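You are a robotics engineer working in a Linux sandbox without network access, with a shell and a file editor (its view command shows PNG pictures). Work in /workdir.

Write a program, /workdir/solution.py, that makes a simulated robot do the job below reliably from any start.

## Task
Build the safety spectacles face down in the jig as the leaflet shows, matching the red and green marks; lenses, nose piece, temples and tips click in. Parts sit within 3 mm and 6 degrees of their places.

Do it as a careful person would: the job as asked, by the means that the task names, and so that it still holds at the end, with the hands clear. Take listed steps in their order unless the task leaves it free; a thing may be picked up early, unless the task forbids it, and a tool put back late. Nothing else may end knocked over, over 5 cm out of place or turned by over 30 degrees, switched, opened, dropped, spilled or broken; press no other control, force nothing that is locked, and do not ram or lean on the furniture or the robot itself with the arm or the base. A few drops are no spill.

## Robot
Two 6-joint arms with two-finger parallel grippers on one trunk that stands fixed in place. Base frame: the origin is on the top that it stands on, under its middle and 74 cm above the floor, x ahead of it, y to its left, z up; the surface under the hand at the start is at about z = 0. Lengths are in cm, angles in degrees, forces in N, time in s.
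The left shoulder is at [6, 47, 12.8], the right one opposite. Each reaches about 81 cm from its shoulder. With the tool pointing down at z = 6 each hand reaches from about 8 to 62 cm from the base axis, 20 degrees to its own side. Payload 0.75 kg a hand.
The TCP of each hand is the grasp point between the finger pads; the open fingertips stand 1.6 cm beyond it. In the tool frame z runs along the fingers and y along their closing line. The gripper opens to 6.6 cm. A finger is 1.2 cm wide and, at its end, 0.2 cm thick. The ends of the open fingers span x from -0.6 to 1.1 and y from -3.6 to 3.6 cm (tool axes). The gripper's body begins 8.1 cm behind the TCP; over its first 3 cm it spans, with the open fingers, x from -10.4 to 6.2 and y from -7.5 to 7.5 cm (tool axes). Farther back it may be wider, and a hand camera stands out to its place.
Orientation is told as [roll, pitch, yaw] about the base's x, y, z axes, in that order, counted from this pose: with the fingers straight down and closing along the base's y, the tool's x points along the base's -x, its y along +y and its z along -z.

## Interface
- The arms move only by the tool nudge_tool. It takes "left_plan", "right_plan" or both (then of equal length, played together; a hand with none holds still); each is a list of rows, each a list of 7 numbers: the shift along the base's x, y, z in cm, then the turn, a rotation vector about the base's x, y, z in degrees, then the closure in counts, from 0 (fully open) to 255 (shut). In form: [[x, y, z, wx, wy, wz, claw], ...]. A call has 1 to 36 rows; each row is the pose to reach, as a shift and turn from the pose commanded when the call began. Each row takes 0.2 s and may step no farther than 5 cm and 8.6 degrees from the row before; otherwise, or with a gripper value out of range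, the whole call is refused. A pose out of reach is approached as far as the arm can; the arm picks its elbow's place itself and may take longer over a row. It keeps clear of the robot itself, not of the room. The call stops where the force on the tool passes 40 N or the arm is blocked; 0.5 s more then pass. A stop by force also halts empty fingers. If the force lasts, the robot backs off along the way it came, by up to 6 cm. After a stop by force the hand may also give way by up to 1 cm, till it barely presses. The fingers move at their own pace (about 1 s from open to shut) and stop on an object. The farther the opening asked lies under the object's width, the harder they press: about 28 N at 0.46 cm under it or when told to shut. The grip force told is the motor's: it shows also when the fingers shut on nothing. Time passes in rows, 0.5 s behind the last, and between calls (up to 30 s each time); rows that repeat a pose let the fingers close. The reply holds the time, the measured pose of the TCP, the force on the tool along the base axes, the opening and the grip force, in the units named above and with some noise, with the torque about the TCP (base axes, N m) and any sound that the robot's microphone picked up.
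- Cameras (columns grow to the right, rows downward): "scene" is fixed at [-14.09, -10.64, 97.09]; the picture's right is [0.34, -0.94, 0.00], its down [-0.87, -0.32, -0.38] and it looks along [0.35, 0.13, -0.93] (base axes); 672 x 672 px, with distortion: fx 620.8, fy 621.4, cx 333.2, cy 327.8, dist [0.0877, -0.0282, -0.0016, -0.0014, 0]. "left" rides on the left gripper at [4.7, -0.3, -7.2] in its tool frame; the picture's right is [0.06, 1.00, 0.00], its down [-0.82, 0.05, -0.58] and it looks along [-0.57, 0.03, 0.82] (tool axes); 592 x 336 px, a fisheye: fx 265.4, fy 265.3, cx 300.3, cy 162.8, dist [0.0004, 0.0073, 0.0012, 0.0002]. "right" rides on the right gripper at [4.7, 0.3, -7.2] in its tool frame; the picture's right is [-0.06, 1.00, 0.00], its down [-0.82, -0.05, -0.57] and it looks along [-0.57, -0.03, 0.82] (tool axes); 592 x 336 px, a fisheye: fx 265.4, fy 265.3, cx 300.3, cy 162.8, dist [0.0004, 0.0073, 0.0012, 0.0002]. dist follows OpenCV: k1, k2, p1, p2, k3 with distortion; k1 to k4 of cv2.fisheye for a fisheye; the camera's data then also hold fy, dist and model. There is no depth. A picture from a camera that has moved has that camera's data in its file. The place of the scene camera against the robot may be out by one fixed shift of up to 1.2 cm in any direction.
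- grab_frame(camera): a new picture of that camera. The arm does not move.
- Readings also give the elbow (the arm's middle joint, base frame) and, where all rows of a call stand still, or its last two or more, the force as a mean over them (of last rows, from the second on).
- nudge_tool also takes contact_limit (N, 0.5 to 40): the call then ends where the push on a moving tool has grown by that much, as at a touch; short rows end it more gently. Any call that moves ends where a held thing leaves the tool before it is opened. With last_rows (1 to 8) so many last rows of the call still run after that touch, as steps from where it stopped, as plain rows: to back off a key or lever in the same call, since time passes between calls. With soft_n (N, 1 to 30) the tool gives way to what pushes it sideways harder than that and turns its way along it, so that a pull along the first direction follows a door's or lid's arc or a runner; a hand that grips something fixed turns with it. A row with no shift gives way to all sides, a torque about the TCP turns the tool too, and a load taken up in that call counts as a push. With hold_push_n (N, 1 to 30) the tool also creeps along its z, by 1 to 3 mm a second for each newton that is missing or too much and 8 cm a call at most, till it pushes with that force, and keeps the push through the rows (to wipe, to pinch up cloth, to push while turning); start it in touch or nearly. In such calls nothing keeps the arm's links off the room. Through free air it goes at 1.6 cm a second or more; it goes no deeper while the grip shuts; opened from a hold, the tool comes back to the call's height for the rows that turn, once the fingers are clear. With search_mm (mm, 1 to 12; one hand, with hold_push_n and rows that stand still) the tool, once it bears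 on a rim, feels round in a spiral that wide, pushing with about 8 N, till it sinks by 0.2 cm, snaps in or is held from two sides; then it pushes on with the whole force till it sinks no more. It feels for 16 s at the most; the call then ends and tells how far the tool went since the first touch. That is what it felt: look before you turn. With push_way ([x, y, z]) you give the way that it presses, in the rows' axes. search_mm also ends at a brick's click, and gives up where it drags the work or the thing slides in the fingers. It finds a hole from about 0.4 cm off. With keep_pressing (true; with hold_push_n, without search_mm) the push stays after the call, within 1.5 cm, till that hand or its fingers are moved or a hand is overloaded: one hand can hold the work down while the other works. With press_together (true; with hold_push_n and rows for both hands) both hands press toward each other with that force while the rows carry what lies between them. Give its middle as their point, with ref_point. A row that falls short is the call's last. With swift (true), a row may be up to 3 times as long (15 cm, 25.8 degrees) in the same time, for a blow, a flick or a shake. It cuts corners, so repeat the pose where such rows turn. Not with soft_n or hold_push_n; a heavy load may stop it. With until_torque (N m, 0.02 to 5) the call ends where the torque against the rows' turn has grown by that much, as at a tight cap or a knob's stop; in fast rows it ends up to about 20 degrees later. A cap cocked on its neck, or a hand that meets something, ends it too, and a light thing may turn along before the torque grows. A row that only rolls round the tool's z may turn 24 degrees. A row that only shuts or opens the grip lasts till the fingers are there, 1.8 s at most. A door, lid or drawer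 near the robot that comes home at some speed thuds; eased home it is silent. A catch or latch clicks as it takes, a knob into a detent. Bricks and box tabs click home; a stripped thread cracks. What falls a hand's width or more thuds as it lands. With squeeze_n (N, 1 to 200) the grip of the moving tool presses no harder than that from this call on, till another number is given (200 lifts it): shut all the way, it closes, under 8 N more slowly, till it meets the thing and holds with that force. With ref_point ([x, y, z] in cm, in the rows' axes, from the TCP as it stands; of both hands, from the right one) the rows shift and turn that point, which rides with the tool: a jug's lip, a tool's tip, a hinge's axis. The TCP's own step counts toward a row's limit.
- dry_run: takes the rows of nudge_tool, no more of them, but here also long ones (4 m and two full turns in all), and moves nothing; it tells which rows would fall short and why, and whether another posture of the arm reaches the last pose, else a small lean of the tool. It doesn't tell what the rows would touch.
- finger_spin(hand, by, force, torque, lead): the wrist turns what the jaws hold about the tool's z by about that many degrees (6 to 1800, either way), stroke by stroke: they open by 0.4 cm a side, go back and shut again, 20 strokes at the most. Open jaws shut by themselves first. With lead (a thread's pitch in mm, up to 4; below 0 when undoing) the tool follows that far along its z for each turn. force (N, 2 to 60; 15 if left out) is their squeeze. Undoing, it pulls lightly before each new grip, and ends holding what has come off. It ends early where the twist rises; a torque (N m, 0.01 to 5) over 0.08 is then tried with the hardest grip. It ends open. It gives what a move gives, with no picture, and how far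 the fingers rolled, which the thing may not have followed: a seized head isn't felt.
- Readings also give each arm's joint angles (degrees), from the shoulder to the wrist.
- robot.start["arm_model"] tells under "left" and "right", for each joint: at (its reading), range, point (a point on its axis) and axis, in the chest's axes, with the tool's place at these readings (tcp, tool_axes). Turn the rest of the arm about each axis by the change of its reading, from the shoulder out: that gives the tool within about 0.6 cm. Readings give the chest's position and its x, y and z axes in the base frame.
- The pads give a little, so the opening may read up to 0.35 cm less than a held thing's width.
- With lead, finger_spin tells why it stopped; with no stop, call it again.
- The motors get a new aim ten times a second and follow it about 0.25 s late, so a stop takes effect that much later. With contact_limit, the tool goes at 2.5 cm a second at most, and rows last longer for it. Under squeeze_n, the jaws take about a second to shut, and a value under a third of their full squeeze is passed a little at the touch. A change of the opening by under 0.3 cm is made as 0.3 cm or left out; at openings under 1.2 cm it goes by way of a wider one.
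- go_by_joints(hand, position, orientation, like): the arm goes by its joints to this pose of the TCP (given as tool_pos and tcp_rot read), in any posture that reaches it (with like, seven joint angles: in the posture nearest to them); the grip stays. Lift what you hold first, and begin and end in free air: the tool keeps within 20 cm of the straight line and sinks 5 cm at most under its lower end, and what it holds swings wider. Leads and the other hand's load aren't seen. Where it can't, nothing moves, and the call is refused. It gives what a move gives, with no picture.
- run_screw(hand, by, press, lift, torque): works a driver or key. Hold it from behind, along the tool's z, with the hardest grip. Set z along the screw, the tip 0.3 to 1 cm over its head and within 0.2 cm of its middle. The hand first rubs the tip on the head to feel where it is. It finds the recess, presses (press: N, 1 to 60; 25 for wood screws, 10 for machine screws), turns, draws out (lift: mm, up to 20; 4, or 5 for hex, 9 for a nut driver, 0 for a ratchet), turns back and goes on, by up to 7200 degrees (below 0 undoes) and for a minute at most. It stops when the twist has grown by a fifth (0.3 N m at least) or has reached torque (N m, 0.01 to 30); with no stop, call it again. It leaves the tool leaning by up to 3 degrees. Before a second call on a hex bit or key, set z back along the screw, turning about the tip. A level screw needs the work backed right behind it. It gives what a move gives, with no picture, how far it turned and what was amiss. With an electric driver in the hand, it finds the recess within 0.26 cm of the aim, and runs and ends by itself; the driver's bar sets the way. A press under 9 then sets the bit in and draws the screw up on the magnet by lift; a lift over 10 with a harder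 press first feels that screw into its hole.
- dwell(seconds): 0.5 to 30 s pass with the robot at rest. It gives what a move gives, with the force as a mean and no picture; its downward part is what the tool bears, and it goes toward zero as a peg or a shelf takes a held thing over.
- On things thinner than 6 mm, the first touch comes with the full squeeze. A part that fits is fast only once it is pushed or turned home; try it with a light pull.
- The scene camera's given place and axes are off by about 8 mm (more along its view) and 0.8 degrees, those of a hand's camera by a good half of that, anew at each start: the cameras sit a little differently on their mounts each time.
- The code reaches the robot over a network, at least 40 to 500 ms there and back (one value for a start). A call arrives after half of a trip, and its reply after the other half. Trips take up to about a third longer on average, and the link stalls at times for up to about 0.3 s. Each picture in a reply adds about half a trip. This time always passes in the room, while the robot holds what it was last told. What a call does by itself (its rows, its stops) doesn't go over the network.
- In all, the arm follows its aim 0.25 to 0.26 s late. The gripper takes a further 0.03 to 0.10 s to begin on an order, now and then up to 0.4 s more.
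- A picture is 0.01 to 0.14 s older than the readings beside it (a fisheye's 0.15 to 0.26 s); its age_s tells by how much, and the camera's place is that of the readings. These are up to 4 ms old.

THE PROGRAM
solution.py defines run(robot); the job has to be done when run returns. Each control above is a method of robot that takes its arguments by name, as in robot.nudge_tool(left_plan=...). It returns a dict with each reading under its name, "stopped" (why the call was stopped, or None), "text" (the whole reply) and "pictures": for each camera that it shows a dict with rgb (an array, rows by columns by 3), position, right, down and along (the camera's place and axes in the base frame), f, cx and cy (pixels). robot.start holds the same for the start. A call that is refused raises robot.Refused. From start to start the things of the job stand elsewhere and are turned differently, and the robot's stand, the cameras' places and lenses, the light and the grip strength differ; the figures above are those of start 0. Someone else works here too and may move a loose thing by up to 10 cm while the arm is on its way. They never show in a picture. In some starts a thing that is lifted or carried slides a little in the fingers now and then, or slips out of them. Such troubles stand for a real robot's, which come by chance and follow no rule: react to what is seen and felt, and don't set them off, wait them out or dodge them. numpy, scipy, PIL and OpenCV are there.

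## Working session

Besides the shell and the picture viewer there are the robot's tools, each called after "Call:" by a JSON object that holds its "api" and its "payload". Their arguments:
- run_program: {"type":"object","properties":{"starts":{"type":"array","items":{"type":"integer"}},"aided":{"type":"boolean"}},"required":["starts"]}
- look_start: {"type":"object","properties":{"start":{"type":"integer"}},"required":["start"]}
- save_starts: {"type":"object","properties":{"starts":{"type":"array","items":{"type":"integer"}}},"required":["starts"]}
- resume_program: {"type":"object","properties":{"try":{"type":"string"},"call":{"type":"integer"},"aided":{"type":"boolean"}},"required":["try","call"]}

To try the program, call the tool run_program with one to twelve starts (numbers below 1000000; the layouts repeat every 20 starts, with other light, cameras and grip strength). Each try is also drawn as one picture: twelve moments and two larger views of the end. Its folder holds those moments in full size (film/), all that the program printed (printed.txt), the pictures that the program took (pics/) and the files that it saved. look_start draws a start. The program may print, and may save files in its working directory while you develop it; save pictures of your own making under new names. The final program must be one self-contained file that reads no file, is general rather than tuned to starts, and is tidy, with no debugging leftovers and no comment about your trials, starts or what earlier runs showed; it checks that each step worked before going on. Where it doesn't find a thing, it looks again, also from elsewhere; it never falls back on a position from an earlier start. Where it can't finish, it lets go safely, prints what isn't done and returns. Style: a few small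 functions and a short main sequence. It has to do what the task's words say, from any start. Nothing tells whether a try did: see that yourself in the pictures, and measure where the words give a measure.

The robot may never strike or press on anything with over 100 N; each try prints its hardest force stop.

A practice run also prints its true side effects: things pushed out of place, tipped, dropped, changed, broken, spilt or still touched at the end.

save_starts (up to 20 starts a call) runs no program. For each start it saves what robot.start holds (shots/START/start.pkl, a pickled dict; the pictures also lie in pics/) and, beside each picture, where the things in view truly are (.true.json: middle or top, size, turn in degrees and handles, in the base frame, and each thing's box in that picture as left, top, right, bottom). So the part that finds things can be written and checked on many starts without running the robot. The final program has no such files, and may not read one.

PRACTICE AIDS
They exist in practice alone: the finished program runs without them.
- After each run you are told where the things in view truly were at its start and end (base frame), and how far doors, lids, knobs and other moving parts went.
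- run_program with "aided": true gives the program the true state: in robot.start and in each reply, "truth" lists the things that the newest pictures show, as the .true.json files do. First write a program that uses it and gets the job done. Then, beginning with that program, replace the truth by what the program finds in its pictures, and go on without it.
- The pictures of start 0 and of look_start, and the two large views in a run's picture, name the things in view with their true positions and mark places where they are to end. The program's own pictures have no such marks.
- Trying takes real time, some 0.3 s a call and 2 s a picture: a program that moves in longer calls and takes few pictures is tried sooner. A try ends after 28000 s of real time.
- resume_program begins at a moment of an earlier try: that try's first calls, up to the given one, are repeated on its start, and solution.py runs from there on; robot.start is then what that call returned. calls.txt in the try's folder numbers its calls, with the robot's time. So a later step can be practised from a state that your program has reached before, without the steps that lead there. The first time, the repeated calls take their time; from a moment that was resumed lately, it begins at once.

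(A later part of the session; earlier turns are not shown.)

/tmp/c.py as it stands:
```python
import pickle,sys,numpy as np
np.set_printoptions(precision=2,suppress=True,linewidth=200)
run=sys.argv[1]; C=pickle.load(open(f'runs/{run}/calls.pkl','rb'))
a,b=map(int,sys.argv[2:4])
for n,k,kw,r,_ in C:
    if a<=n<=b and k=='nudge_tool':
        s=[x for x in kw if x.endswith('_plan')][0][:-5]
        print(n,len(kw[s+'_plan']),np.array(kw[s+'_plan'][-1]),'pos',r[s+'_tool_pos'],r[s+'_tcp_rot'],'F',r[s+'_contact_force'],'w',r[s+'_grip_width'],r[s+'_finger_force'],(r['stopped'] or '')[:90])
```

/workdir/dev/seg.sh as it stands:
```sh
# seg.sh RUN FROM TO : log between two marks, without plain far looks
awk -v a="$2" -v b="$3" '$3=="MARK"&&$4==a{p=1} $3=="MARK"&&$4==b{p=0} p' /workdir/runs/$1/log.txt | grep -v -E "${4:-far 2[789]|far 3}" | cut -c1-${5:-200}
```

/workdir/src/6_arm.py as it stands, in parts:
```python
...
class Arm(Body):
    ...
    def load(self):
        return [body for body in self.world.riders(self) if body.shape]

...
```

```bash
cd /workdir; sh dev/seg.sh 036_start95 redtem0 redtem1 'look|sink [0-9]+ off .* F \[[^]]* -?[0-3]\.\] ' 200 | head -50; echo; sh dev/seg.sh 036_start87 redtem0 redtem2 'zzz' 220 | head -50
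```

```text
 463   818 MARK redtem0
 481   862    go True 6 [-0.07 -0.04 -0.03  0.09 -0.16 -0.05] [ 2.  2. -1.]
 487   868   take redtem [  3.83 -24.67   0.88   1.22   1.79  -0.53] (err [ 0.02 -0.13 -0.01] tilt 1 yaw -90.0 z 9.8) inhand [-0.15  0.04 -0.03  0.89  1.17 -0.5 ] grip right direct w0.88 open 2.3 [ -0
 494   903   face l True far 17 az 21 el 22
 518   928   hover redtem [-0.01 -0.09  1.09 -0.05 -0.11  0.25] (err [-0.02 -0.07  0.04] tilt 1 yaw -89.0 z 10.0)
 537   946     sink 11 off [ 0.03 -0.08 -0.1 ] F [ 4.  8. 11.] lead [-0.18 -0.54 -1.67]
 537   946   plug r w0.88 redtem [ 0.01 -0.13 -0.6   2.08 -0.66  0.24] (err [ 0.05 -0.02 -0.66] tilt 4 yaw -89.0 z 9.0)
 572   983   hover redtem [-0.07 -0.08  0.99 -0.9   0.08 -1.67] (err [-0.03  0.12  0.03] tilt 0 yaw -90.0 z 9.9)
 589   999     sink 10 off [ 0.02  0.01 -0.05] F [ 5.  8. 11.] lead [-0.03 -0.6  -1.6 ]
 589   999   plug r w0.88 redtem [-0.   -0.04 -0.55  1.24 -0.46 -1.46] (err [-0.02  0.15 -0.6 ] tilt 4 yaw -90.0 z 9.0)
 609  1019   hover redtem [-0.04 -0.04  1.09 -0.46  0.06 -0.56] (err [0.1  0.01 0.03] tilt 1 yaw -87.0 z 10.0)
 617  1026     sink 8 off [-0.04 -0.01 -0.35] F [2. 4. 5.] lead [ 0.17 -0.07 -0.07]
 626  1035     sink 9 off [-0.    0.03 -0.02] F [ 4.  9. 11.] lead [ 0.19 -0.57 -1.4 ]
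 626  1035   plug r w0.85 redtem [-0.03  0.05 -0.52  1.38 -0.29 -0.32] (err [ 0.08  0.13 -0.58] tilt 2 yaw -88.0 z 9.0)
 655  1065   hover redtem [-0.06 -0.1   1.07  0.5  -0.11 -0.41] (err [ 0.03 -0.04  0.01] tilt 1 yaw -86.0 z 10.0)
 660  1070     sink 5 off [0.04 0.11 0.29] F [2. 5. 8.] lead [-0.13 -0.15 -0.34]
 660  1070   plug r w0.85 redtem [ 0.02 -0.02  0.76  1.   -0.05 -0.59] (err [0.01 0.1  0.01] tilt 1 yaw -86.0 z 9.7)
 689  1098   hover redtem [-0.06 -0.01  0.68 -0.23  0.23  0.34] (err [-0.   -0.08  0.03] tilt 1 yaw -85.0 z 9.6)
 717  1125     sink 27 off [0.07 0.16 0.45] F [ 6. 10. 30.] lead [-0.71 -1.54 -6.08]
 717  1125   plug r w0.85 redtem [-0.03  0.11 -0.05  6.32 -1.88 -0.29] (err [ 0.12 -0.09 -0.14] tilt 5 yaw -87.0 z 9.0)
 724  1130   hover TROUBLE it has turned in the fingers
 724  1130 TROUBLE red temple it has turned in the fingers
 724  1130 END redtem False [ 0.18  0.22  3.01  5.41 -4.43 -2.6 ] (err [-0.01 -0.01 -0.02] tilt 7 yaw -89.0 z 12.3) frame [-0.14 -0.06  0.41  1.21  4.54  2.14] (err [-0.34  0.13  0.12] tilt 6 yaw -88.
 725  1134   recover redtem [ 0.2   0.23  3.04  5.32 -4.52 -2.55] (err [0.01 0.01 0.01] tilt 7 yaw -89.0 z 12.3)

 511   823 MARK redtem0
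 520   857    look 131 r 0.8s ben:0.92 fra:0.89 redtem:0.87  |redtem moved [ 0.06  0.05  0.13 -0.12 -0.23 -0.21]
 524   861    look 132 r 0.7s ben:0.89 fra:0.85 nospie:0.57 redtem:0.94  |redtem moved [-0.01  0.01  0.02  0.05  0.04  0.04]
 526   864    go True 2 [-0.01  0.07  0.09  0.07 -0.1   0.2 ] [ 1. -0.  1.]
 532   870    look 133 r 0.6s ben:0.91 redtem:0.89  |redtem moved [ 0.02  0.17  0.04  4.67 -0.4  -0.12] |fra moved [-0.03 -0.02  0.03  0.03 -0.01  0.1 ]
 532   870   take redtem [  4.11 -24.48   0.82   4.59   0.51   0.86] (err [ 0.01 -0.09  0.03] tilt 4 yaw -93.0 z 9.7) inhand [ 0.02 -0.01  0.28 -0.33  4.97  0.18] grip right direct w0.88 open 2.3 [ -0.    0.2   3.1   0. 
 540   902   face l True far 18 az 161 el 24
 545   906    look 134 r 0.2s ben:0.99 fra:1.00 redtem:0.77  |redtem moved [-0.02 -0.01  0.02  0.65  0.37 -0.14] |fra moved [-0.17 -0.12 -0.09 -0.11  0.17  0.04]
 546   906    look 135 l 0.6s ben:0.87 fra:0.92 redtem:0.81  |redtem moved [-0.01  0.02 -0.    0.57 -0.29 -0.05] |fra moved [ 0.02 -0.03  0.04 -0.25 -0.28  0.13]
 546   906   hover TROUBLE it has turned in the fingers
 546   906 TROUBLE red temple it has turned in the fingers
 546   906 END redtem False [ 0.22  0.01  3.49  1.6  -0.04 -0.59] (err [ 0.02 -0.16  0.12] tilt 1 yaw -93.0 z 12.3) frame [-0.01 -0.02  0.06  0.    0.11 -0.88] (err [0.03 0.07 0.02] tilt 0 yaw -91.0 z 3.6)
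 547   908   recover redtem [ 0.2  -0.01  3.42  1.5  -0.04 -0.59] (err [ 0.01 -0.17  0.05] tilt 1 yaw -93.0 z 12.3)
 547   908 MARK redtem1
 552   932    look 136 r 0.8s ben:0.87 redtem:0.70  |redtem moved [-0.   -0.01  0.01 -0.15  0.01  0.09]
 555   935     sink 2 off [-0.05 -0.01  0.01] F [-1. -2.  2.] lead [-0.05  0.33  0.16]
 561   940     sink 6 off [0.02 0.16 0.98] F [-1. -0.  5.] lead [-0.   -0.41 -0.58]
 566   946   set_down redtem [-10.8  -10.58  -3.23 -71.33   0.26 131.66] (err [0.22 0.21 1.71] tilt 90 yaw -161.0 z 0.2)
 566   946 END redtem False [-10.8  -10.58  -3.23 -71.33   0.26 131.66] (err [0.22 0.21 1.71] tilt 90 yaw -161.0 z 0.2) frame [-0.01 -0.02  0.05  0.    0.11 -0.88] (err [0.03 0.07 0.01] tilt 0 yaw -91.0 z 3.6)
```

```bash
cd /workdir; cat > /tmp/g.py <<'E'
import pickle,glob,numpy as np
for d in sorted(glob.glob('runs/036_*')):
    if d.endswith('96'): continue
    C=pickle.load(open(d+'/calls.pkl','rb')); out=[]
    for i,c in enumerate(C[:-3]):
        if c[2].get('squeeze_n')==10:
            s=[k for k in c[2] if k.endswith('_plan')][0][:-5]
            out.append('%.2f:%.0f>%s%.0f'%(c[3][s+'_grip_width'],c[3][s+'_finger_force'],'' if C[i+1][2].get('squeeze_n')==200 and C[i+1][2][s+'_plan'][0][6]==255 else 'x',C[i+2][3].get(s+'_finger_force',-1)))
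    print(d[-2:],' '.join(out[:16]))
E
python /tmp/g.py; python - <<'E'
import pickle
C=pickle.load(open('/workdir/runs/036_start80/calls.pkl','rb'))
i=[k for k,c in enumerate(C) if c[2].get('squeeze_n')==10][0]
for c in C[i-1:i+3]: print(c[0],{k:v for k,v in c[2].items() if 'plan' not in k},{k:v for k,v in c[3].items() if k in('time_s','left_grip_width','left_finger_force','stopped') or not k.startswith(('left','right','chest'))})
E
```

```text
80 1.27:10>30 3.81:8>31 3.81:9>31 1.38:9>30 0.32:13>12 0.81:21>22 4.02:8>31 4.02:9>32 1.03:13>33 1.00:12>32
81 1.27:10>30 3.83:8>32 3.82:9>32 1.38:9>31 0.84:9>9 0.34:11>33 4.01:9>32 4.01:8>31 1.04:12>33 1.02:13>32
83 1.30:10>25 3.82:8>25 3.82:9>25 1.33:10>25 0.32:11>25 0.83:16>17 4.00:9>24 4.00:10>24 1.01:11>24 1.01:13>24
85 1.27:8>25 3.84:8>26 3.84:8>26 1.43:8>26 0.84:9>9 0.82:18>18 4.01:8>26 4.01:8>26 1.03:12>27 1.03:11>27
86 1.29:10>30 3.81:7>32 3.81:8>32 2.65:8>x9 1.39:8>29 0.31:13>13 0.82:20>20 4.01:8>32 4.01:8>31 0.00:0>x0 1.09:1>33 0.48:11>33
87 1.28:10>29 3.81:8>32 3.84:9>31 2.62:9>x8 1.38:9>30 0.35:8>8 0.80:21>21 0.00:25>x0 0.00:19>x0 0.00:19>x0 0.00:11>x0 0.00:6>x0 0.00:6>x0 0.83:8>8 0.00:13>x0 0.61:10>33
88 1.28:10>30 3.82:8>32 3.83:8>32 1.41:8>28 0.33:11>33 0.33:11>12 4.01:9>31 4.01:8>32 1.03:13>33 1.01:12>33
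92 1.27:9>29 3.83:8>31 3.83:8>32 1.45:8>26 0.85:9>10 0.82:16>16 4.00:9>32 4.02:8>32 0.00:26>x0 1.03:10>x11 0.78:15>14 0.51:11>33
95 1.29:10>30 1.26:10>30 1.26:11>29 3.81:8>31 3.84:8>31 1.39:9>29 0.34:12>33 0.85:8>8 0.34:11>33 0.82:13>14 0.34:11>11 4.01:9>31 4.01:9>31 0.99:19>32 1.02:17>32
97 1.27:8>29 3.84:7>31 3.84:8>31 1.39:9>30 0.32:11>33 0.80:22>23 4.01:9>31 4.01:9>32 1.04:10>32 1.03:14>32
98 1.29:9>26 1.29:9>26 3.81:8>29 3.81:8>28 1.38:8>26 0.33:11>11 0.81:20>19 4.02:9>28 0.36:10>29 4.02:8>29 1.02:10>29 1.02:10>29
24 {} {'stopped': None, 'time_s': 55.9, 'left_grip_width': 2.7, 'left_finger_force': 0.0}
25 {'squeeze_n': 10} {'stopped': None, 'time_s': 58.3, 'left_grip_width': 1.27, 'left_finger_force': 9.8}
26 {'squeeze_n': 200} {'stopped': None, 'time_s': 59.8, 'left_grip_width': 1.24, 'left_finger_force': 30.1}
27 {} {'stopped': None, 'time_s': 60.6, 'left_grip_width': 1.24, 'left_finger_force': 29.8}
```

```bash
cd /workdir; python /tmp/c.py 036_start86 736 743; sh dev/seg.sh 036_start86 redtip0 gretip0 'sink|face' 220 | head -22;  echo; python /tmp/c.py 036_start92 761 768; sh dev/seg.sh 036_start92 redshi0 redtip2 'sink|face|0.0s' 220 | head -60
```

```text
737 1 [ -0.18   0.83  -1.24   1.52  -0.23  -0.15 188.  ] pos [23.85, -40.74, 2.83] [-3.6, -45.2, 100.6] F [0.8, -1.8, 2.3] w 1.7 0.1 
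738 1 [  0.15   0.04   0.62  -0.1   -1.2   -0.02 188.  ] pos [23.82, -40.6, 2.97] [-3.7, -45.5, 100.7] F [2.9, -1.4, -4.2] w 1.7 0.2 
739 4 [  0.   0.   0.   0.   0.   0. 255.] pos [23.87, -40.57, 3.05] [-4.0, -45.6, 100.9] F [2.0, -2.1, 0.3] w 1.09 0.7 
740 4 [  0.   0.   0.   0.   0.   0. 255.] pos [23.87, -40.6, 3.07] [-4.3, -45.7, 100.9] F [-0.2, -1.1, 0.7] w 0.99 32.6 stopped in row 2 (right hand): the force on the tool passed its limit at 40 N (the reading
741 1 [  0.22  -0.12   0.99  -0.38  -0.78   0.13 255.  ] pos [23.87, -40.61, 3.65] [-3.7, -45.6, 100.8] F [1.6, 0.9, -6.3] w 1.05 33.2 
742 1 [  0.09  -0.15   1.49  -0.27  -0.29  -0.4  255.  ] pos [23.92, -40.71, 5.0] [-4.0, -45.2, 100.7] F [0.1, 0.3, -4.1] w 1.05 32.9 
743 1 [  0.01  -0.07   1.43  -0.08   0.12  -0.29 255.  ] pos [23.93, -40.76, 6.49] [-3.6, -45.2, 100.2] F [1.2, 1.1, -3.9] w 1.05 33.1 
 696  1283 MARK redtip0
 706  1325    look 169 r 0.7s ben:0.97 fra:0.08 gretem:0.39 redtip:1.00  |redtip moved [ 0.15  0.31  0.18 -0.49 -0.66 -0.21]
 711  1330    look 170 r 1.6s ben:0.96 gretem:0.12 redtem:0.57 redtip:1.00  |redtip moved [ 0.07  0.1  -0.1  -0.69 -2.96  0.18]
 725  1347    go False 14 [-0.45 -0.02 -1.38 -1.05 -0.06  2.12] [ 2. -1. -1.]
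 730  1354   take TROUBLE the fingers missed it
 730  1354 TROUBLE red side ear tip the fingers missed it
 730  1354 END redtip False [  4.84 -39.43 -11.45  -2.16  -6.13   1.37] (err [-0.72  0.34 -0.14] tilt 5 yaw -85.0 z 4.0) frame [-0.03 -0.07  0.06  0.   -0.02 -0.66] (err [0.28 0.09 0.13] tilt 0 yaw -90.0 z 3.6)
 730  1354   recover redtip [  4.84 -39.43 -11.45  -2.16  -6.13   1.37] (err [-0.72  0.34 -0.14] tilt 5 yaw -85.0 z 4.0)
 730  1354 MARK redtip1
 734  1361    look 171 r 0.8s ben:0.97 fra:0.23 gretem:0.44 redtem:0.47 redtip:1.00  |redtip moved [ 0.01  0.09 -0.04 -0.07  0.62  3.31]
 736  1364    look 172 r 0.8s ben:0.95 gretem:0.57 redtip:0.97  |redtip moved [ 0.   -0.04  0.12  1.24 -0.24 -0.88]
 738  1367    go True 2 [-0.09 -0.01  0.03 -0.03 -0.19 -0.19] [ 3. -1. -4.]
 740  1370    !! None stopped in row 2 (right hand): the force on the tool passed its limit at 40 N (the readings are from after the stop); the commanded pose is now the measured one
 744  1374    look 173 r 1.6s ben:0.96 gretem:0.43 redtem:0.65 redtip:1.00  |redtip moved [-0.1  -0.01  0.02 -0.24  4.73 -0.11] |fra moved [-0.07  0.04 -0.03  0.14  0.12  0.1 ] |redtem moved [-0.09  0.04 -0.01  0.13  0.1
 744  1374   take redtip [  4.68 -39.39  -7.72  -1.24  -0.84   4.13] (err [-0.61 -0.01 -0.11] tilt 6 yaw -89.0 z 7.8) inhand [-0.13  0.12  0.08  3.42 -0.51 -4.05] grip right direct w1.01 open 1.7 [  0.    0.2   1.1   0. 
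 754  1410    look 174 r 0.1s ben:1.00 redtem:1.00 redtip:0.86  |redtip moved [ 0.    0.01 -0.01 -0.15 -0.01  0.17] |fra moved [-0.22 -0.09 -0.   -0.1   0.12  0.01] |redtem moved [-0.22 -0.09 -0.02 -0.1   0.1   0.03]
 755  1410    look 175 l 1.3s ben:0.96 fra:0.95 redtem:0.95 redtip:0.70  |redtip moved [ 0.08  0.07  0.24 -5.73 -0.29 -1.64] |fra moved [0.09 0.17 0.12 0.17 0.   0.06] |redtem moved [ 0.08  0.17  0.14  0.16 -0.01  0.14]
 771  1428    look 176 r 0.1s ben:0.98 redtem:1.00 redtip:0.93  |redtip moved [-0.   -0.02 -0.   -0.01 -0.11  0.22] |fra moved [ 0.04 -0.08 -0.   -0.1   0.02 -0.02] |redtem moved [ 0.04 -0.08 -0.02 -0.11  0.03 -0.04]
 772  1428    look 177 l 1.3s ben:0.97 fra:0.93 redtem:0.98 redtip:0.71  |redtip moved [ 0.01 -0.03  0.08 -0.57 -0.11 -0.48] |fra moved [ 0.02 -0.03  0.   -0.03 -0.05  0.07] |redtem moved [ 0.02 -0.03 -0.   -0.03 -0.06  
 789  1448   hover redtip [-0.03  0.06  1.87 -0.05 -0.07 -0.01] (err [-0.01 -0.01 -0.07] tilt 0 yaw -92.0 z 17.4)
 805  1464    !! snap None
 805  1464   plug r w1.02 redtip [ 0.04 -0.01 -0.03  1.6  -0.61 -1.01] (err [ 0.01 -0.04 -0.08] tilt 2 yaw -93.0 z 15.5)

762 2 [  0.    -1.5   -2.81  -1.38  -1.18   1.25 161.  ] pos [26.04, -28.22, 5.34] [-0.9, 45.2, 93.1] F [-4.2, 2.5, 19.2] w 2.56 2.9 
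763 1 [ -0.     0.52   0.95   0.     0.     0.   161.  ] pos [26.08, -28.31, 5.48] [-1.5, 45.9, 92.1] F [-2.6, -4.5, 5.4] w 2.46 0.1 
765 2 [  0.33  -1.35  -2.66   0.16  -0.53  -0.35 161.  ] pos [25.91, -28.68, 5.01] [-0.2, 45.7, 94.3] F [-0.2, -1.9, 9.5] w 2.44 0.1 stopped in row 2 (right hand): the force on the tool passed its limit at 52 N (the reading
766 1 [ -0.  -0.  -0.   0.   0.   0. 161.] pos [25.92, -28.67, 5.06] [-0.2, 45.8, 94.2] F [-0.1, -0.8, 9.4] w 2.44 0.0 
767 4 [  0.   0.   0.   0.   0.   0. 255.] pos [25.42, -28.56, 5.37] [1.4, 45.8, 95.9] F [-2.2, 1.0, 6.6] w 0.0 25.5 stopped in row 4 (right hand): the held thing left the tool; the commanded pose is now the
768 4 [  0.   0.   0.   0.   0.   0. 161.] pos [25.49, -28.56, 5.4] [1.1, 45.9, 95.7] F [-0.5, 0.1, 1.0] w 2.4 0.1 
 589   878 MARK redshi0
 597   903    look 132 r 1.5s ben:0.92 fra:0.74 greshi:0.54 redshi:0.41  |redshi moved [ 0.02  0.   -0.21 -0.14  0.02  0.07]
 599   906    look 133 r 1.5s ben:0.89 fra:0.81 greshi:0.25 redshi:0.31  |redshi moved [ 0.    0.05 -0.01 -0.01  0.1  -0.19]
 599   906   take TROUBLE it is not where it was
 599   906 TROUBLE red side shield it is not where it was
 599   906 END redshi False [ -3.31 -24.69  -2.69  -0.03   0.16   0.43] (err [ 0.08 -0.12  0.11] tilt 0 yaw -90.0 z 3.2) frame [-0.06 -0.06  0.05  0.03  0.01  0.24] (err [-0.25  0.33 -0.04] tilt 0 yaw -90.0 z 3.6)
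 599   906   recover redshi [ -3.31 -24.69  -2.69  -0.03   0.16   0.43] (err [ 0.08 -0.12  0.11] tilt 0 yaw -90.0 z 3.2)
 599   906 MARK redshi1
 603   919    look 134 r 0.5s ben:0.90 fra:0.98 nospie:0.32 gretem:0.00 
 605   926    look 135 r 0.6s ben:0.93 fra:0.94 greshi:0.59 
 608   937    look 136 r 0.5s ben:0.94 fra:0.96 
 608   937   recognise (array([ 18.18, -15.13,   1.3 ,  -0.54,   0.6 ,   2.75]), '0.51') redshi [ -3.3  -24.69  -2.7   -0.02   0.14   0.46] (err [ 0.1  -0.13  0.11] tilt 0 yaw -90.0 z 3.2)
 608   937   examine True redshi [ -3.38 -24.48  -2.7    6.15   3.01  -0.72] (err [ 0.11 -0.08  0.17] tilt 0 yaw -90.0 z 3.2) [ 18.25 -15.26   1.47]
 613   956    look 152 r 1.5s ben:0.88 fra:0.81 greshi:0.47 redshi:0.69  |redshi moved [ 0.07  0.15  0.02  3.77 -0.49  1.75]
 616   959    look 153 r 1.5s ben:0.84 fra:0.79 greshi:0.50 redshi:0.68  |redshi moved [-0.01  0.12  0.05  0.26 -0.56  0.29]
 621   965    go True 5 [-0.05  0.07 -0.02 -0.24 -0.06  0.09] [ 1. -0.  0.]
 627   971    look 154 r 0.7s ben:0.93 redtem:0.98 redshi:0.87  |redshi moved [-0.02 -0.21 -0.07 -1.83 -2.61  2.79] |fra moved [ 0.01 -0.    0.01 -0.08 -0.21  0.13] |redtem moved [-0.   -0.    0.01 -0.08 -0.2   0.14]
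 627   971   take redshi [ -3.47 -24.42   0.57   8.55  -1.02   3.3 ] (err [-0.04 -0.19 -0.16] tilt 0 yaw -88.0 z 6.7) inhand [-0.28 -0.11  0.   -0.37 -1.72  4.16] grip right direct w4.02 open 5.4 [ -1.4   0.2   0.6   0. 
 638  1006    look 155 r 0.1s ben:1.00 redtem:1.00 redshi:0.89  |redshi moved [ 0.02 -0.15  0.03 -2.23  0.42 -0.21] |fra moved [-0.15 -0.14 -0.02 -0.02  0.37  0.04] |redtem moved [-0.15 -0.14 -0.03 -0.01  0.36  0.05]
 639  1006    look 156 l 0.3s ben:0.98 fra:0.91 redtem:0.99 redshi:0.78  |redshi moved [ 0.19  0.08  0.08 -2.17  0.46  0.24] |fra moved [ 0.14  0.05 -0.04  0.06  0.15  0.13] |redtem moved [ 0.13  0.06 -0.03  0.21  0.14  
 657  1020    look 157 r 0.1s ben:1.00 redtem:0.98 redshi:0.95  |redshi moved [ 0.01 -0.06  0.01 -1.31  0.18  0.1 ] |fra moved [-0.05 -0.03  0.05 -0.24  0.08 -0.07] |redtem moved [-0.04 -0.03  0.01 -0.21  0.1   0.01]
 658  1020    look 158 l 0.3s ben:0.98 fra:0.88 redtem:0.97 redshi:0.91  |redshi moved [ 0.02  0.03 -0.03 -0.76  0.07 -0.08] |fra moved [ 0.01 -0.01 -0.02 -0.05 -0.01 -0.07] |redtem moved [ 0.02 -0.02 -0.02 -0.05 -0.01 -
 669  1030   hover redshi [-0.04 -0.01 10.71 -2.26  0.04 -0.01] (err [-0.01  0.04  0.03] tilt 4 yaw -92.0 z 16.6)
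 677  1037   thread r w3.98 redshi [ 0.08  0.11 10.42 -1.17 -0.43  0.12] (err [0.09 0.13 0.02] tilt 3 yaw -92.0 z 16.3)
 679  1037    look 159 r 0.1s ben:1.00 redtem:0.98 redshi:0.97  |redshi moved [ 0.   -0.03  0.01 -0.85  0.07 -0.02] |fra moved [-0.02 -0.03  0.03 -0.18  0.25 -0.06] |redtem moved [-0.01 -0.03  0.01 -0.15  0.28  0.01]
 680  1037    look 160 l 0.3s ben:0.98 fra:0.88 redtem:0.98 redshi:0.92  |redshi moved [0.01 0.01 0.01 0.14 0.01 0.11] |fra moved [ 0.02  0.01 -0.01  0.   -0.02  0.06] |redtem moved [ 0.01  0.01 -0.    0.01 -0.02 -0.02]
 686  1042    look 161 r 0.1s ben:1.00 redtem:1.00 redshi:0.97  |redshi moved [-0.   -0.03  0.01 -0.86  0.11 -0.02] |fra moved [-0.03  0.05 -0.01  0.07 -0.09 -0.17] |redtem moved [-0.01  0.04  0.01  0.07 -0.1  -0.12]
 687  1042    look 162 l 0.3s ben:0.98 fra:0.95 redtem:0.98 redshi:0.83  |redshi moved [-0.   -0.01 -0.02  0.05 -0.05 -0.04] |fra moved [ 0.   -0.01 -0.01 -0.02 -0.01  0.  ] |redtem moved [ 0.   -0.01 -0.01 -0.03 -0.01 -
 700  1053    look 163 r 0.1s ben:1.00 redtem:0.97 redshi:0.97  |redshi moved [-0.   -0.01  0.   -0.21  0.05 -0.02] |fra moved [ 0.02  0.02 -0.    0.1  -0.03  0.01] |redtem moved [ 0.02  0.02  0.01  0.1  -0.03  0.03]
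 701  1053    look 164 l 0.3s ben:0.98 fra:0.90 redtem:1.00 redshi:0.87  |redshi moved [-0.01  0.01 -0.01  0.16  0.04  0.01] |fra moved [-0.03 -0.   -0.02  0.01  0.04 -0.03] |redtem moved [-0.02 -0.   -0.02  0.01  0.04 -
 712  1062   hover redshi [-0.01  0.04 10.6  -0.33  0.22  0.09] (err [-0.07 -0.07  0.02] tilt 1 yaw -92.0 z 16.5)
 734  1080   thread r w3.98 redshi [-0.04  0.02  2.44  0.53 -0.35 -0.01] (err [-0.04  0.01  0.05] tilt 0 yaw -92.0 z 8.3)
 736  1081    look 165 r 0.2s ben:0.98 fra:0.78 redtem:0.77 redshi:0.92  |redshi moved [ 0.    0.    0.01 -0.54  0.01 -0.04] |fra moved [ 0.02  0.07  0.01 -0.11 -0.1  -0.05] |redtem moved [ 0.03  0.06 -0.01 -0.13 -0.14  
 737  1081    look 166 l 0.3s ben:0.88 redtem:0.86 redshi:0.94  |redshi moved [-0.   -0.05  0.01 -0.5  -0.06 -0.23] |fra moved [-0.01 -0.06  0.01  0.03 -0.05 -0.03] |redtem moved [-0.01 -0.06  0.01  0.04 -0.05 -0.07]
 742  1086    look 167 r 0.2s ben:1.00 fra:1.00 redtem:0.86 redshi:0.91  |fra moved [-0.   -0.04  0.    0.09  0.01  0.08] |redtem moved [-0.01 -0.04  0.01  0.11  0.03  0.1 ] |redshi moved [ 0.01 -0.01  0.01  0.85 -1.81 -
 743  1086    look 168 l 0.3s ben:0.98 fra:1.00 redtem:0.99  |fra moved [ 0.01  0.04 -0.   -0.    0.01 -0.03] |redtem moved [ 0.01  0.04 -0.    0.01  0.01 -0.04] |redshi moved [ 0.01  0.03 -0.   -0.01  0.02  0.01]
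 743  1086   leave redshi [ 0.02  0.02 -0.    0.72 -1.84 -0.28] (err [-0.06 -0.09 -0.03] tilt 2 yaw -91.0 z 5.9)
 743  1086 END redshi True [ 0.02  0.02 -0.    0.72 -1.84 -0.28] (err [-0.06 -0.09 -0.03] tilt 2 yaw -91.0 z 5.9) frame [-0.06 -0.08  0.05  0.06  0.07  0.18] (err [-0.21  0.31 -0.03] tilt 0 yaw -90.0 z 3.6)
 743  1086 MARK gretip0
 753  1127    look 169 r 0.6s ben:0.98 gretip:0.75  |gretip moved [ 0.15 -0.13 -0.23 -0.65  1.1   0.05]
 756  1130    look 170 r 0.4s ben:1.00 gretip:0.48  |gretip moved [ 0.02 -0.02  0.18  0.07  0.44 -0.04]
 756  1130   take TROUBLE it is not where it was
 756  1130 TROUBLE green side ear tip it is not where it was
 756  1130 END gretip False [  4.2  -20.24 -11.62   0.44  -1.6   -0.08] (err [ 0.23 -0.07 -0.19] tilt 3 yaw -90.0 z 4.0) frame [-0.06 -0.08  0.05  0.06  0.06  0.18] (err [-0.18  0.32 -0.04] tilt 0 yaw -90.0 z 3.6)
 756  1130   recover gretip [  4.2  -20.24 -11.62   0.44  -1.6   -0.08] (err [ 0.23 -0.07 -0.19] tilt 3 yaw -90.0 z 4.0)
 756  1130 MARK redtip0
 761  1144    look 171 r 0.1s ben:1.00 redtip:0.88  |redtip moved [-0.08 -0.05  0.12 -0.32 -0.37  0.15]
 763  1147    go False 2 [ 0.43  0.05 -0.67 -0.65  0.66 -0.61] [-3. -4.  5.]
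 764  1147    look 172 r 0.1s ben:1.00 redtip:0.97  |redtip moved [ 0.13 -0.07 -0.08  0.34  0.44 -0.28]
 765  1148    !! None stopped in row 2 (right hand): the force on the tool passed its limit at 52 N (the readings are from after the stop); the commanded pose is now the measured one
 766  1149    go False 2 [ 0.81  0.35 -1.66  0.04  0.89 -1.92] [-0. -1.  9.]
 767  1152    !! None stopped in row 4 (right hand): the held thing left the tool; the commanded pose is now the measured one
 767  1152   take TROUBLE it slipped out of the fingers
 767  1152 TROUBLE red side ear tip it slipped out of the fingers
 767  1152 END redtip False [  4.25 -39.64 -11.38   0.53  -2.3    0.47] (err [ 0.22  0.14 -0.13] tilt 7 yaw -90.0 z 4.0) frame [-0.06 -0.08  0.05  0.06  0.06  0.18] (err [-0.18  0.32 -0.03] tilt 0 yaw -90.0 z 3.6)
 767  1152   recover redtip [  4.25 -39.64 -11.38   0.53  -2.3    0.47] (err [ 0.22  0.14 -0.13] tilt 7 yaw -90.0 z 4.0)
 767  1152 MARK redtip1
 770  1155    look 173 r 0.3s ben:1.00 redtip:0.94  |redtip moved [ 0.03  0.1   0.13 -0.63 -4.72  0.38]
 772  1157    look 174 r 0.1s ben:0.80 redtip:0.96  |redtip moved [ 0.06 -0.11 -0.14 -0.15 -0.41  0.27]
 775  1160    go True 3 [ 0.03  0.05  0.08 -0.12  0.21 -0.21] [ 1.  1. -2.]
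```

```bash
cd /workdir; python /tmp/c.py 036_start87 238 246; awk '$1>=228 && $1<=250' runs/036_start87/log.txt | cut -c1-200;  sh dev/seg.sh 036_start87 redtem2 greshi0 'sink|face|look|recover|END|TROUBLE red' 250 | head -60
```

```text
238 1 [ -0.05   0.01  -0.05   0.     0.     0.   255.  ] pos [30.99, 3.61, 5.67] [3.2, -22.9, -87.9] F [0.0, -1.1, 2.7] w 3.78 31.5 
239 1 [ -0.04   0.05  -0.05   0.     0.     0.   255.  ] pos [30.99, 3.61, 5.65] [3.2, -22.9, -87.9] F [1.7, -0.6, 2.6] w 3.78 31.2 
240 1 [ -0.  -0.  -0.   0.   0.   0. 255.] pos [30.99, 3.62, 5.63] [3.1, -22.9, -87.8] F [2.7, -1.2, 2.7] w 3.78 31.1 
243 4 [ 0.  0.  0.  0.  0.  0. 50.] pos [31.36, 3.6, 5.8] [3.8, -23.5, -88.0] F [0.0, -0.2, 0.1] w 4.86 0.1 stopped in row 1 (left hand): the force on the tool passed its limit at 40 N (the readings
244 1 [ 0.14  0.18  1.59 -0.58 -0.51  0.18 50.  ] pos [31.3, 3.99, 5.96] [3.4, -22.6, -87.5] F [0.5, -0.7, -3.1] w 5.28 0.0 
245 1 [-0.07  0.08  1.78 -0.83 -0.3  -0.41 50.  ] pos [31.22, 4.09, 7.71] [3.5, -23.3, -87.8] F [-0.7, 0.5, -3.1] w 5.28 0.1 
246 1 [-0.05  0.57  1.9   0.19 -0.25  0.02 50.  ] pos [31.25, 4.41, 9.67] [3.8, -23.3, -88.2] F [0.1, -0.7, -3.5] w 5.28 0.0 
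 239   386     sink 22 off [ 0.08 -0.09  0.02] F [ 2. -1.  3.] lead [-0.24  0.18 -0.16]
 239   386   hover grelen [ 0.08 -0.09  0.55 -1.09 -0.6   0.09] (err [ 0.05 -0.04  0.03] tilt 1 yaw -90.0 z 4.1)
 239   386     sink 0 off [ 0.08 -0.09 -0.04] F [ 2. -1.  3.] lead [0. 0. 0.]
 239   386   lay l w3.78 grelen [ 0.08 -0.09  0.55 -1.09 -0.6   0.09] (err [ 0.05 -0.04  0.03] tilt 1 yaw -90.0 z 4.1)
 241   387    look 73 l 0.5s ben:1.00 fra:0.91 grelen:0.84 redshi:0.50  |grelen moved [ 0.    0.    0.   -0.21 -0.07 -0.08] |fra moved [ 0.02 -0.03  0.01  0.04 -0.05 -0.09]
 242   387    look 74 r 0.5s ben:0.91 fra:0.88 grelen:0.97  |grelen moved [ 0.01 -0.01 -0.01  0.07 -0.   -0.01] |fra moved [ 0.02 -0.01 -0.01  0.   -0.   -0.01]
 243   391    !! None stopped in row 1 (left hand): the force on the tool passed its limit at 40 N (the readings are from after the stop); the commanded pose is now the measured one
 247   394    look 75 l 0.4s ben:0.98 fra:0.96 grelen:0.97 redshi:0.55  |fra moved [0.05 0.01 0.06 0.09 0.03 0.02] |grelen moved [ 0.05  0.04  0.11 -0.37 -0.31  0.01]
 248   394    look 76 r 0.5s ben:0.92 fra:0.94 redlen:0.50 grelen:1.00  |fra moved [ 0.02 -0.01 -0.03 -0.05  0.06 -0.03] |grelen moved [ 0.02 -0.04 -0.05  0.02  0.04 -0.15]
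 248   394   leave grelen [ 0.    0.    0.03 -0.39 -0.36 -0.13] (err [-0.02 -0.05  0.01] tilt 0 yaw -91.0 z 3.6)
 566   946 MARK redtem2
 579   993   recognise (array([ 21.16,   3.75,   0.24, -89.63,  12.21, 129.68]), '1.11') redtem [-10.8  -10.58  -3.23 -71.33   0.27 131.64] (err [0.21 0.21 1.71] tilt 90 yaw -161.0 z 0.2)
 579   993   examine True redtem [-10.79 -10.59  -3.03 -90.92   0.04 131.03] (err [-0.04  0.05  0.03] tilt 90 yaw -161.0 z 0.2) [21.17  3.85  1.  ]
 592  1016    go False 6 [ 0.62 -0.14 -0.56  0.92  0.25  0.54] [ 0.  5. -0.]
 597  1022   take TROUBLE the fingers missed it
 597  1022 MARK redtem3
 607  1032    go False 4 [ 0.29 -0.13 -0.64  1.03  0.64 -0.17] [-2.  8. -0.]
 612  1040   take TROUBLE the fingers missed it
 612  1040 MARK redtem4
 620  1049    go False 2 [ 0.29  0.08 -0.54  0.68  0.3   0.64] [-1. 10.  1.]
 625  1056   take TROUBLE the fingers missed it
 625  1056 MARK redtem5
 635  1068    go False 3 [ 0.06 -0.02 -0.4   0.47  0.29 -0.23] [-3. 10.  2.]
 640  1075   take TROUBLE the fingers missed it
 640  1075 MARK redtem6
 657  1116    go True 6 [ 0.03  0.01 -0.09  0.01 -0.04  0.13] [0. 1. 0.]
 662  1123   take TROUBLE the fingers missed it
 662  1123 MARK redtem7
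 679  1140    go True 10 [-0.03  0.07  0.04 -0.05 -0.17 -0.05] [-0. -4.  1.]
 684  1147   take TROUBLE the fingers missed it
 684  1147 MARK redtem8
 702  1171    go False 10 [ 0.08 -0.04 -0.05 -0.25 -0.65 -0.56] [-2. -3.  5.]
 708  1178   take redtem [-11.24  -9.9    0.68 -84.75  -5.81 134.7 ] (err [ 0.02 -0.05  0.63] tilt 91 yaw -78.0 z 3.9) inhand [ 0.29  0.05 -0.22  1.35 -2.4  -0.13] grip right direct w0.88 open 2.3 [  0.    0.2   3.1   0.  -40.   90. ]
 720  1215   hover TROUBLE it has turned in the fingers
 721  1218 MARK redtem9
 740  1266   set_down redtem [-19.93 -25.71  -3.28 -90.07   0.25 130.05] (err [ 0.22 -0.05 -0.13] tilt 90 yaw -162.0 z 0.2)
 740  1266 MARK redtem10
 754  1314   recognise (array([ 11.73, -11.41,   0.76,  91.43,  24.9 , -50.81]), '1.11') redtem [-20.   -25.8   -3.24 -90.08   0.3  129.97] (err [ 0.16 -0.15 -0.1 ] tilt 90 yaw -162.0 z 0.2)
 754  1314   examine True redtem [-20.11 -25.87  -2.83 -90.69   0.05 129.96] (err [ 0.05 -0.21  0.26] tilt 90 yaw -162.0 z 0.2) [ 11.8  -11.15   1.  ]
 764  1338    go True 3 [-0.03 -0.06 -0.02  0.03 -0.38  0.11] [ 1. -0. -5.]
 769  1344   take TROUBLE the fingers missed it
 769  1344 MARK redtem11
 779  1355    go True 4 [ 0.06  0.05  0.03  0.18  0.44 -0.33] [ 1. -2.  2.]
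 785  1362   take redtem [-20.1  -25.81   0.85 -86.76  -0.01 130.03] (err [-0.32 -0.35  0.52] tilt 90 yaw -152.0 z 4.0) inhand [-0.25 -0.    0.01 -0.22 -0.15 -0.31] grip right direct w0.72 open 2.1 [  0.    0.2   7.3   0.  -45.   90. ]
 837  1441   hover redtem [-0.13  0.04  1.08  1.46 -0.78  0.42] (err [ 0.11 -0.01  0.01] tilt 2 yaw -91.0 z 10.0)
 850  1452    !! snap None
 850  1452   plug r w0.54 redtem [ 0.05  0.08  0.04  2.72 -1.13  0.27] (err [0.15 0.   0.07] tilt 3 yaw -91.0 z 8.9)
 857  1458   leave redtem [-0.02 -0.01 -0.01  0.14  0.78  0.38] (err [ 0.1  -0.13  0.03] tilt 0 yaw -90.0 z 8.9)
```

```bash
cd /workdir; cat dev/mk_cell.py | head -30; cat > /tmp/j.py <<'E'
import pickle,sys,numpy as np
run=sys.argv[1]; C=pickle.load(open(f'runs/{run}/calls.pkl','rb'))
for n in map(int,sys.argv[2:]):
    c=[x for x in C if x[0]==n][0]; s=[x for x in c[2] if x.endswith('_plan')][0][:-5]; r=c[3]
    print(n,s,r[s+'_joint angles'],r[s+'_tool_pos'],r[s+'_tcp_rot'],r[s+'_contact_force'],{k:v for k,v in r.items() if not k.startswith(('left','right','chest','time')) and v})
E
python /tmp/j.py 036_start86 712 716 720 725 738; python /tmp/j.py 036_start87 526 544 587 588 589 590 591 592 606 619
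```

```text
exec(open('/workdir/dev/off.py').read())
def at_mark(run,name):
    start,_=pickle.load(open(f'/workdir/runs/{run}/snaps.pkl','rb')); M=pickle.load(open(f'/workdir/runs/{run}/marks.pkl','rb'))
    c=Cell(Fake(start)); n,st,extra=M[name]; D=restore(c.world,st)
    for k,b in D.items(): vars(b).update(extra[k])
    return c,D
712 right [-24.5, -4.3, 0.0, 149.8, 42.1, 66.2, -147.9] [23.88, -41.68, 4.12] [-0.9, -44.3, 95.0] [2.8, -2.1, -1.8] {}
716 right [-24.3, -4.4, 0.0, 149.9, 42.3, 66.1, -147.9] [23.83, -41.58, 4.12] [-0.9, -44.3, 95.1] [2.6, -1.5, -1.1] {}
720 right [-24.3, -4.4, 0.0, 150.0, 42.3, 66.1, -147.9] [23.81, -41.56, 4.11] [-0.9, -44.2, 95.1] [2.0, -0.8, -0.8] {}
725 right [-24.3, -4.5, 0.0, 150.1, 42.3, 66.0, -147.9] [23.81, -41.56, 4.13] [-0.9, -44.2, 95.1] [1.5, -1.3, -1.2] {}
738 right [-22.1, -0.6, 0.0, 150.4, 44.7, 64.0, -153.9] [23.82, -40.6, 2.97] [-3.7, -45.5, 100.7] [2.9, -1.4, -4.2] {}
526 right [38.7, 18.0, 0.0, 108.8, 46.4, 39.5, -82.3] [36.17, -11.05, 5.22] [2.4, -35.5, 87.0] [0.8, -0.1, 1.2] {'stops so far': '1, the hardest at 40 N'}
544 right [62.2, 52.0, 0.0, 34.6, 14.8, 67.5, -28.2] [32.57, 13.55, 10.96] [1.7, -29.7, 87.4] [3.6, 7.7, 1.7] {'stops so far': '1, the hardest at 40 N'}
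587 left [81.9, 40.2, 0.0, 71.7, -15.6, 82.5, -54.0] [17.91, 1.16, 2.04] [-3.5, 20.5, -140.4] [-0.4, 7.0, 1.2] {'stops so far': '1, the hardest at 40 N'}
588 left [81.8, 41.1, 0.0, 71.1, -15.3, 82.7, -54.8] [17.89, 1.09, 1.54] [-4.4, 20.4, -141.2] [-1.7, 9.3, 5.0] {'stops so far': '1, the hardest at 40 N'}
589 left [81.9, 41.3, 0.0, 70.8, -15.6, 83.0, -54.8] [17.89, 1.07, 1.53] [-4.4, 20.8, -141.4] [-1.7, 2.1, 6.0] {'stops so far': '1, the hardest at 40 N'}
590 left [82.0, 41.1, 0.0, 71.2, -15.8, 82.6, -54.0] [17.88, 1.08, 1.52] [-3.9, 20.9, -140.8] [-0.1, -3.9, 7.3] {'stops so far': '1, the hardest at 40 N'}
591 left [81.9, 40.8, 0.0, 71.7, -15.7, 82.1, -54.4] [17.88, 1.09, 1.52] [-3.8, 20.6, -141.2] [-0.7, -4.0, 11.6] {'stops so far': '1, the hardest at 40 N'}
592 left [81.6, 40.8, 0.0, 70.6, -15.3, 84.4, -55.6] [18.05, 1.39, 2.16] [-5.4, 20.9, -141.8] [0.5, 5.1, -0.3] {'stops so far': '1, the hardest at 40 N'}
606 left [83.5, 47.1, 0.0, 60.9, -15.5, 92.6, -56.2] [16.71, 0.15, 1.57] [-9.4, 23.9, -143.8] [-4.3, -2.9, 15.2] {'stops so far': '1, the hardest at 40 N'}
619 left [84.8, 53.5, 0.0, 52.6, -22.2, 102.9, -58.7] [17.58, 0.68, 1.44] [-14.8, 33.6, -148.6] [-3.4, -6.2, 16.4] {'stops so far': '1, the hardest at 40 N'}
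```

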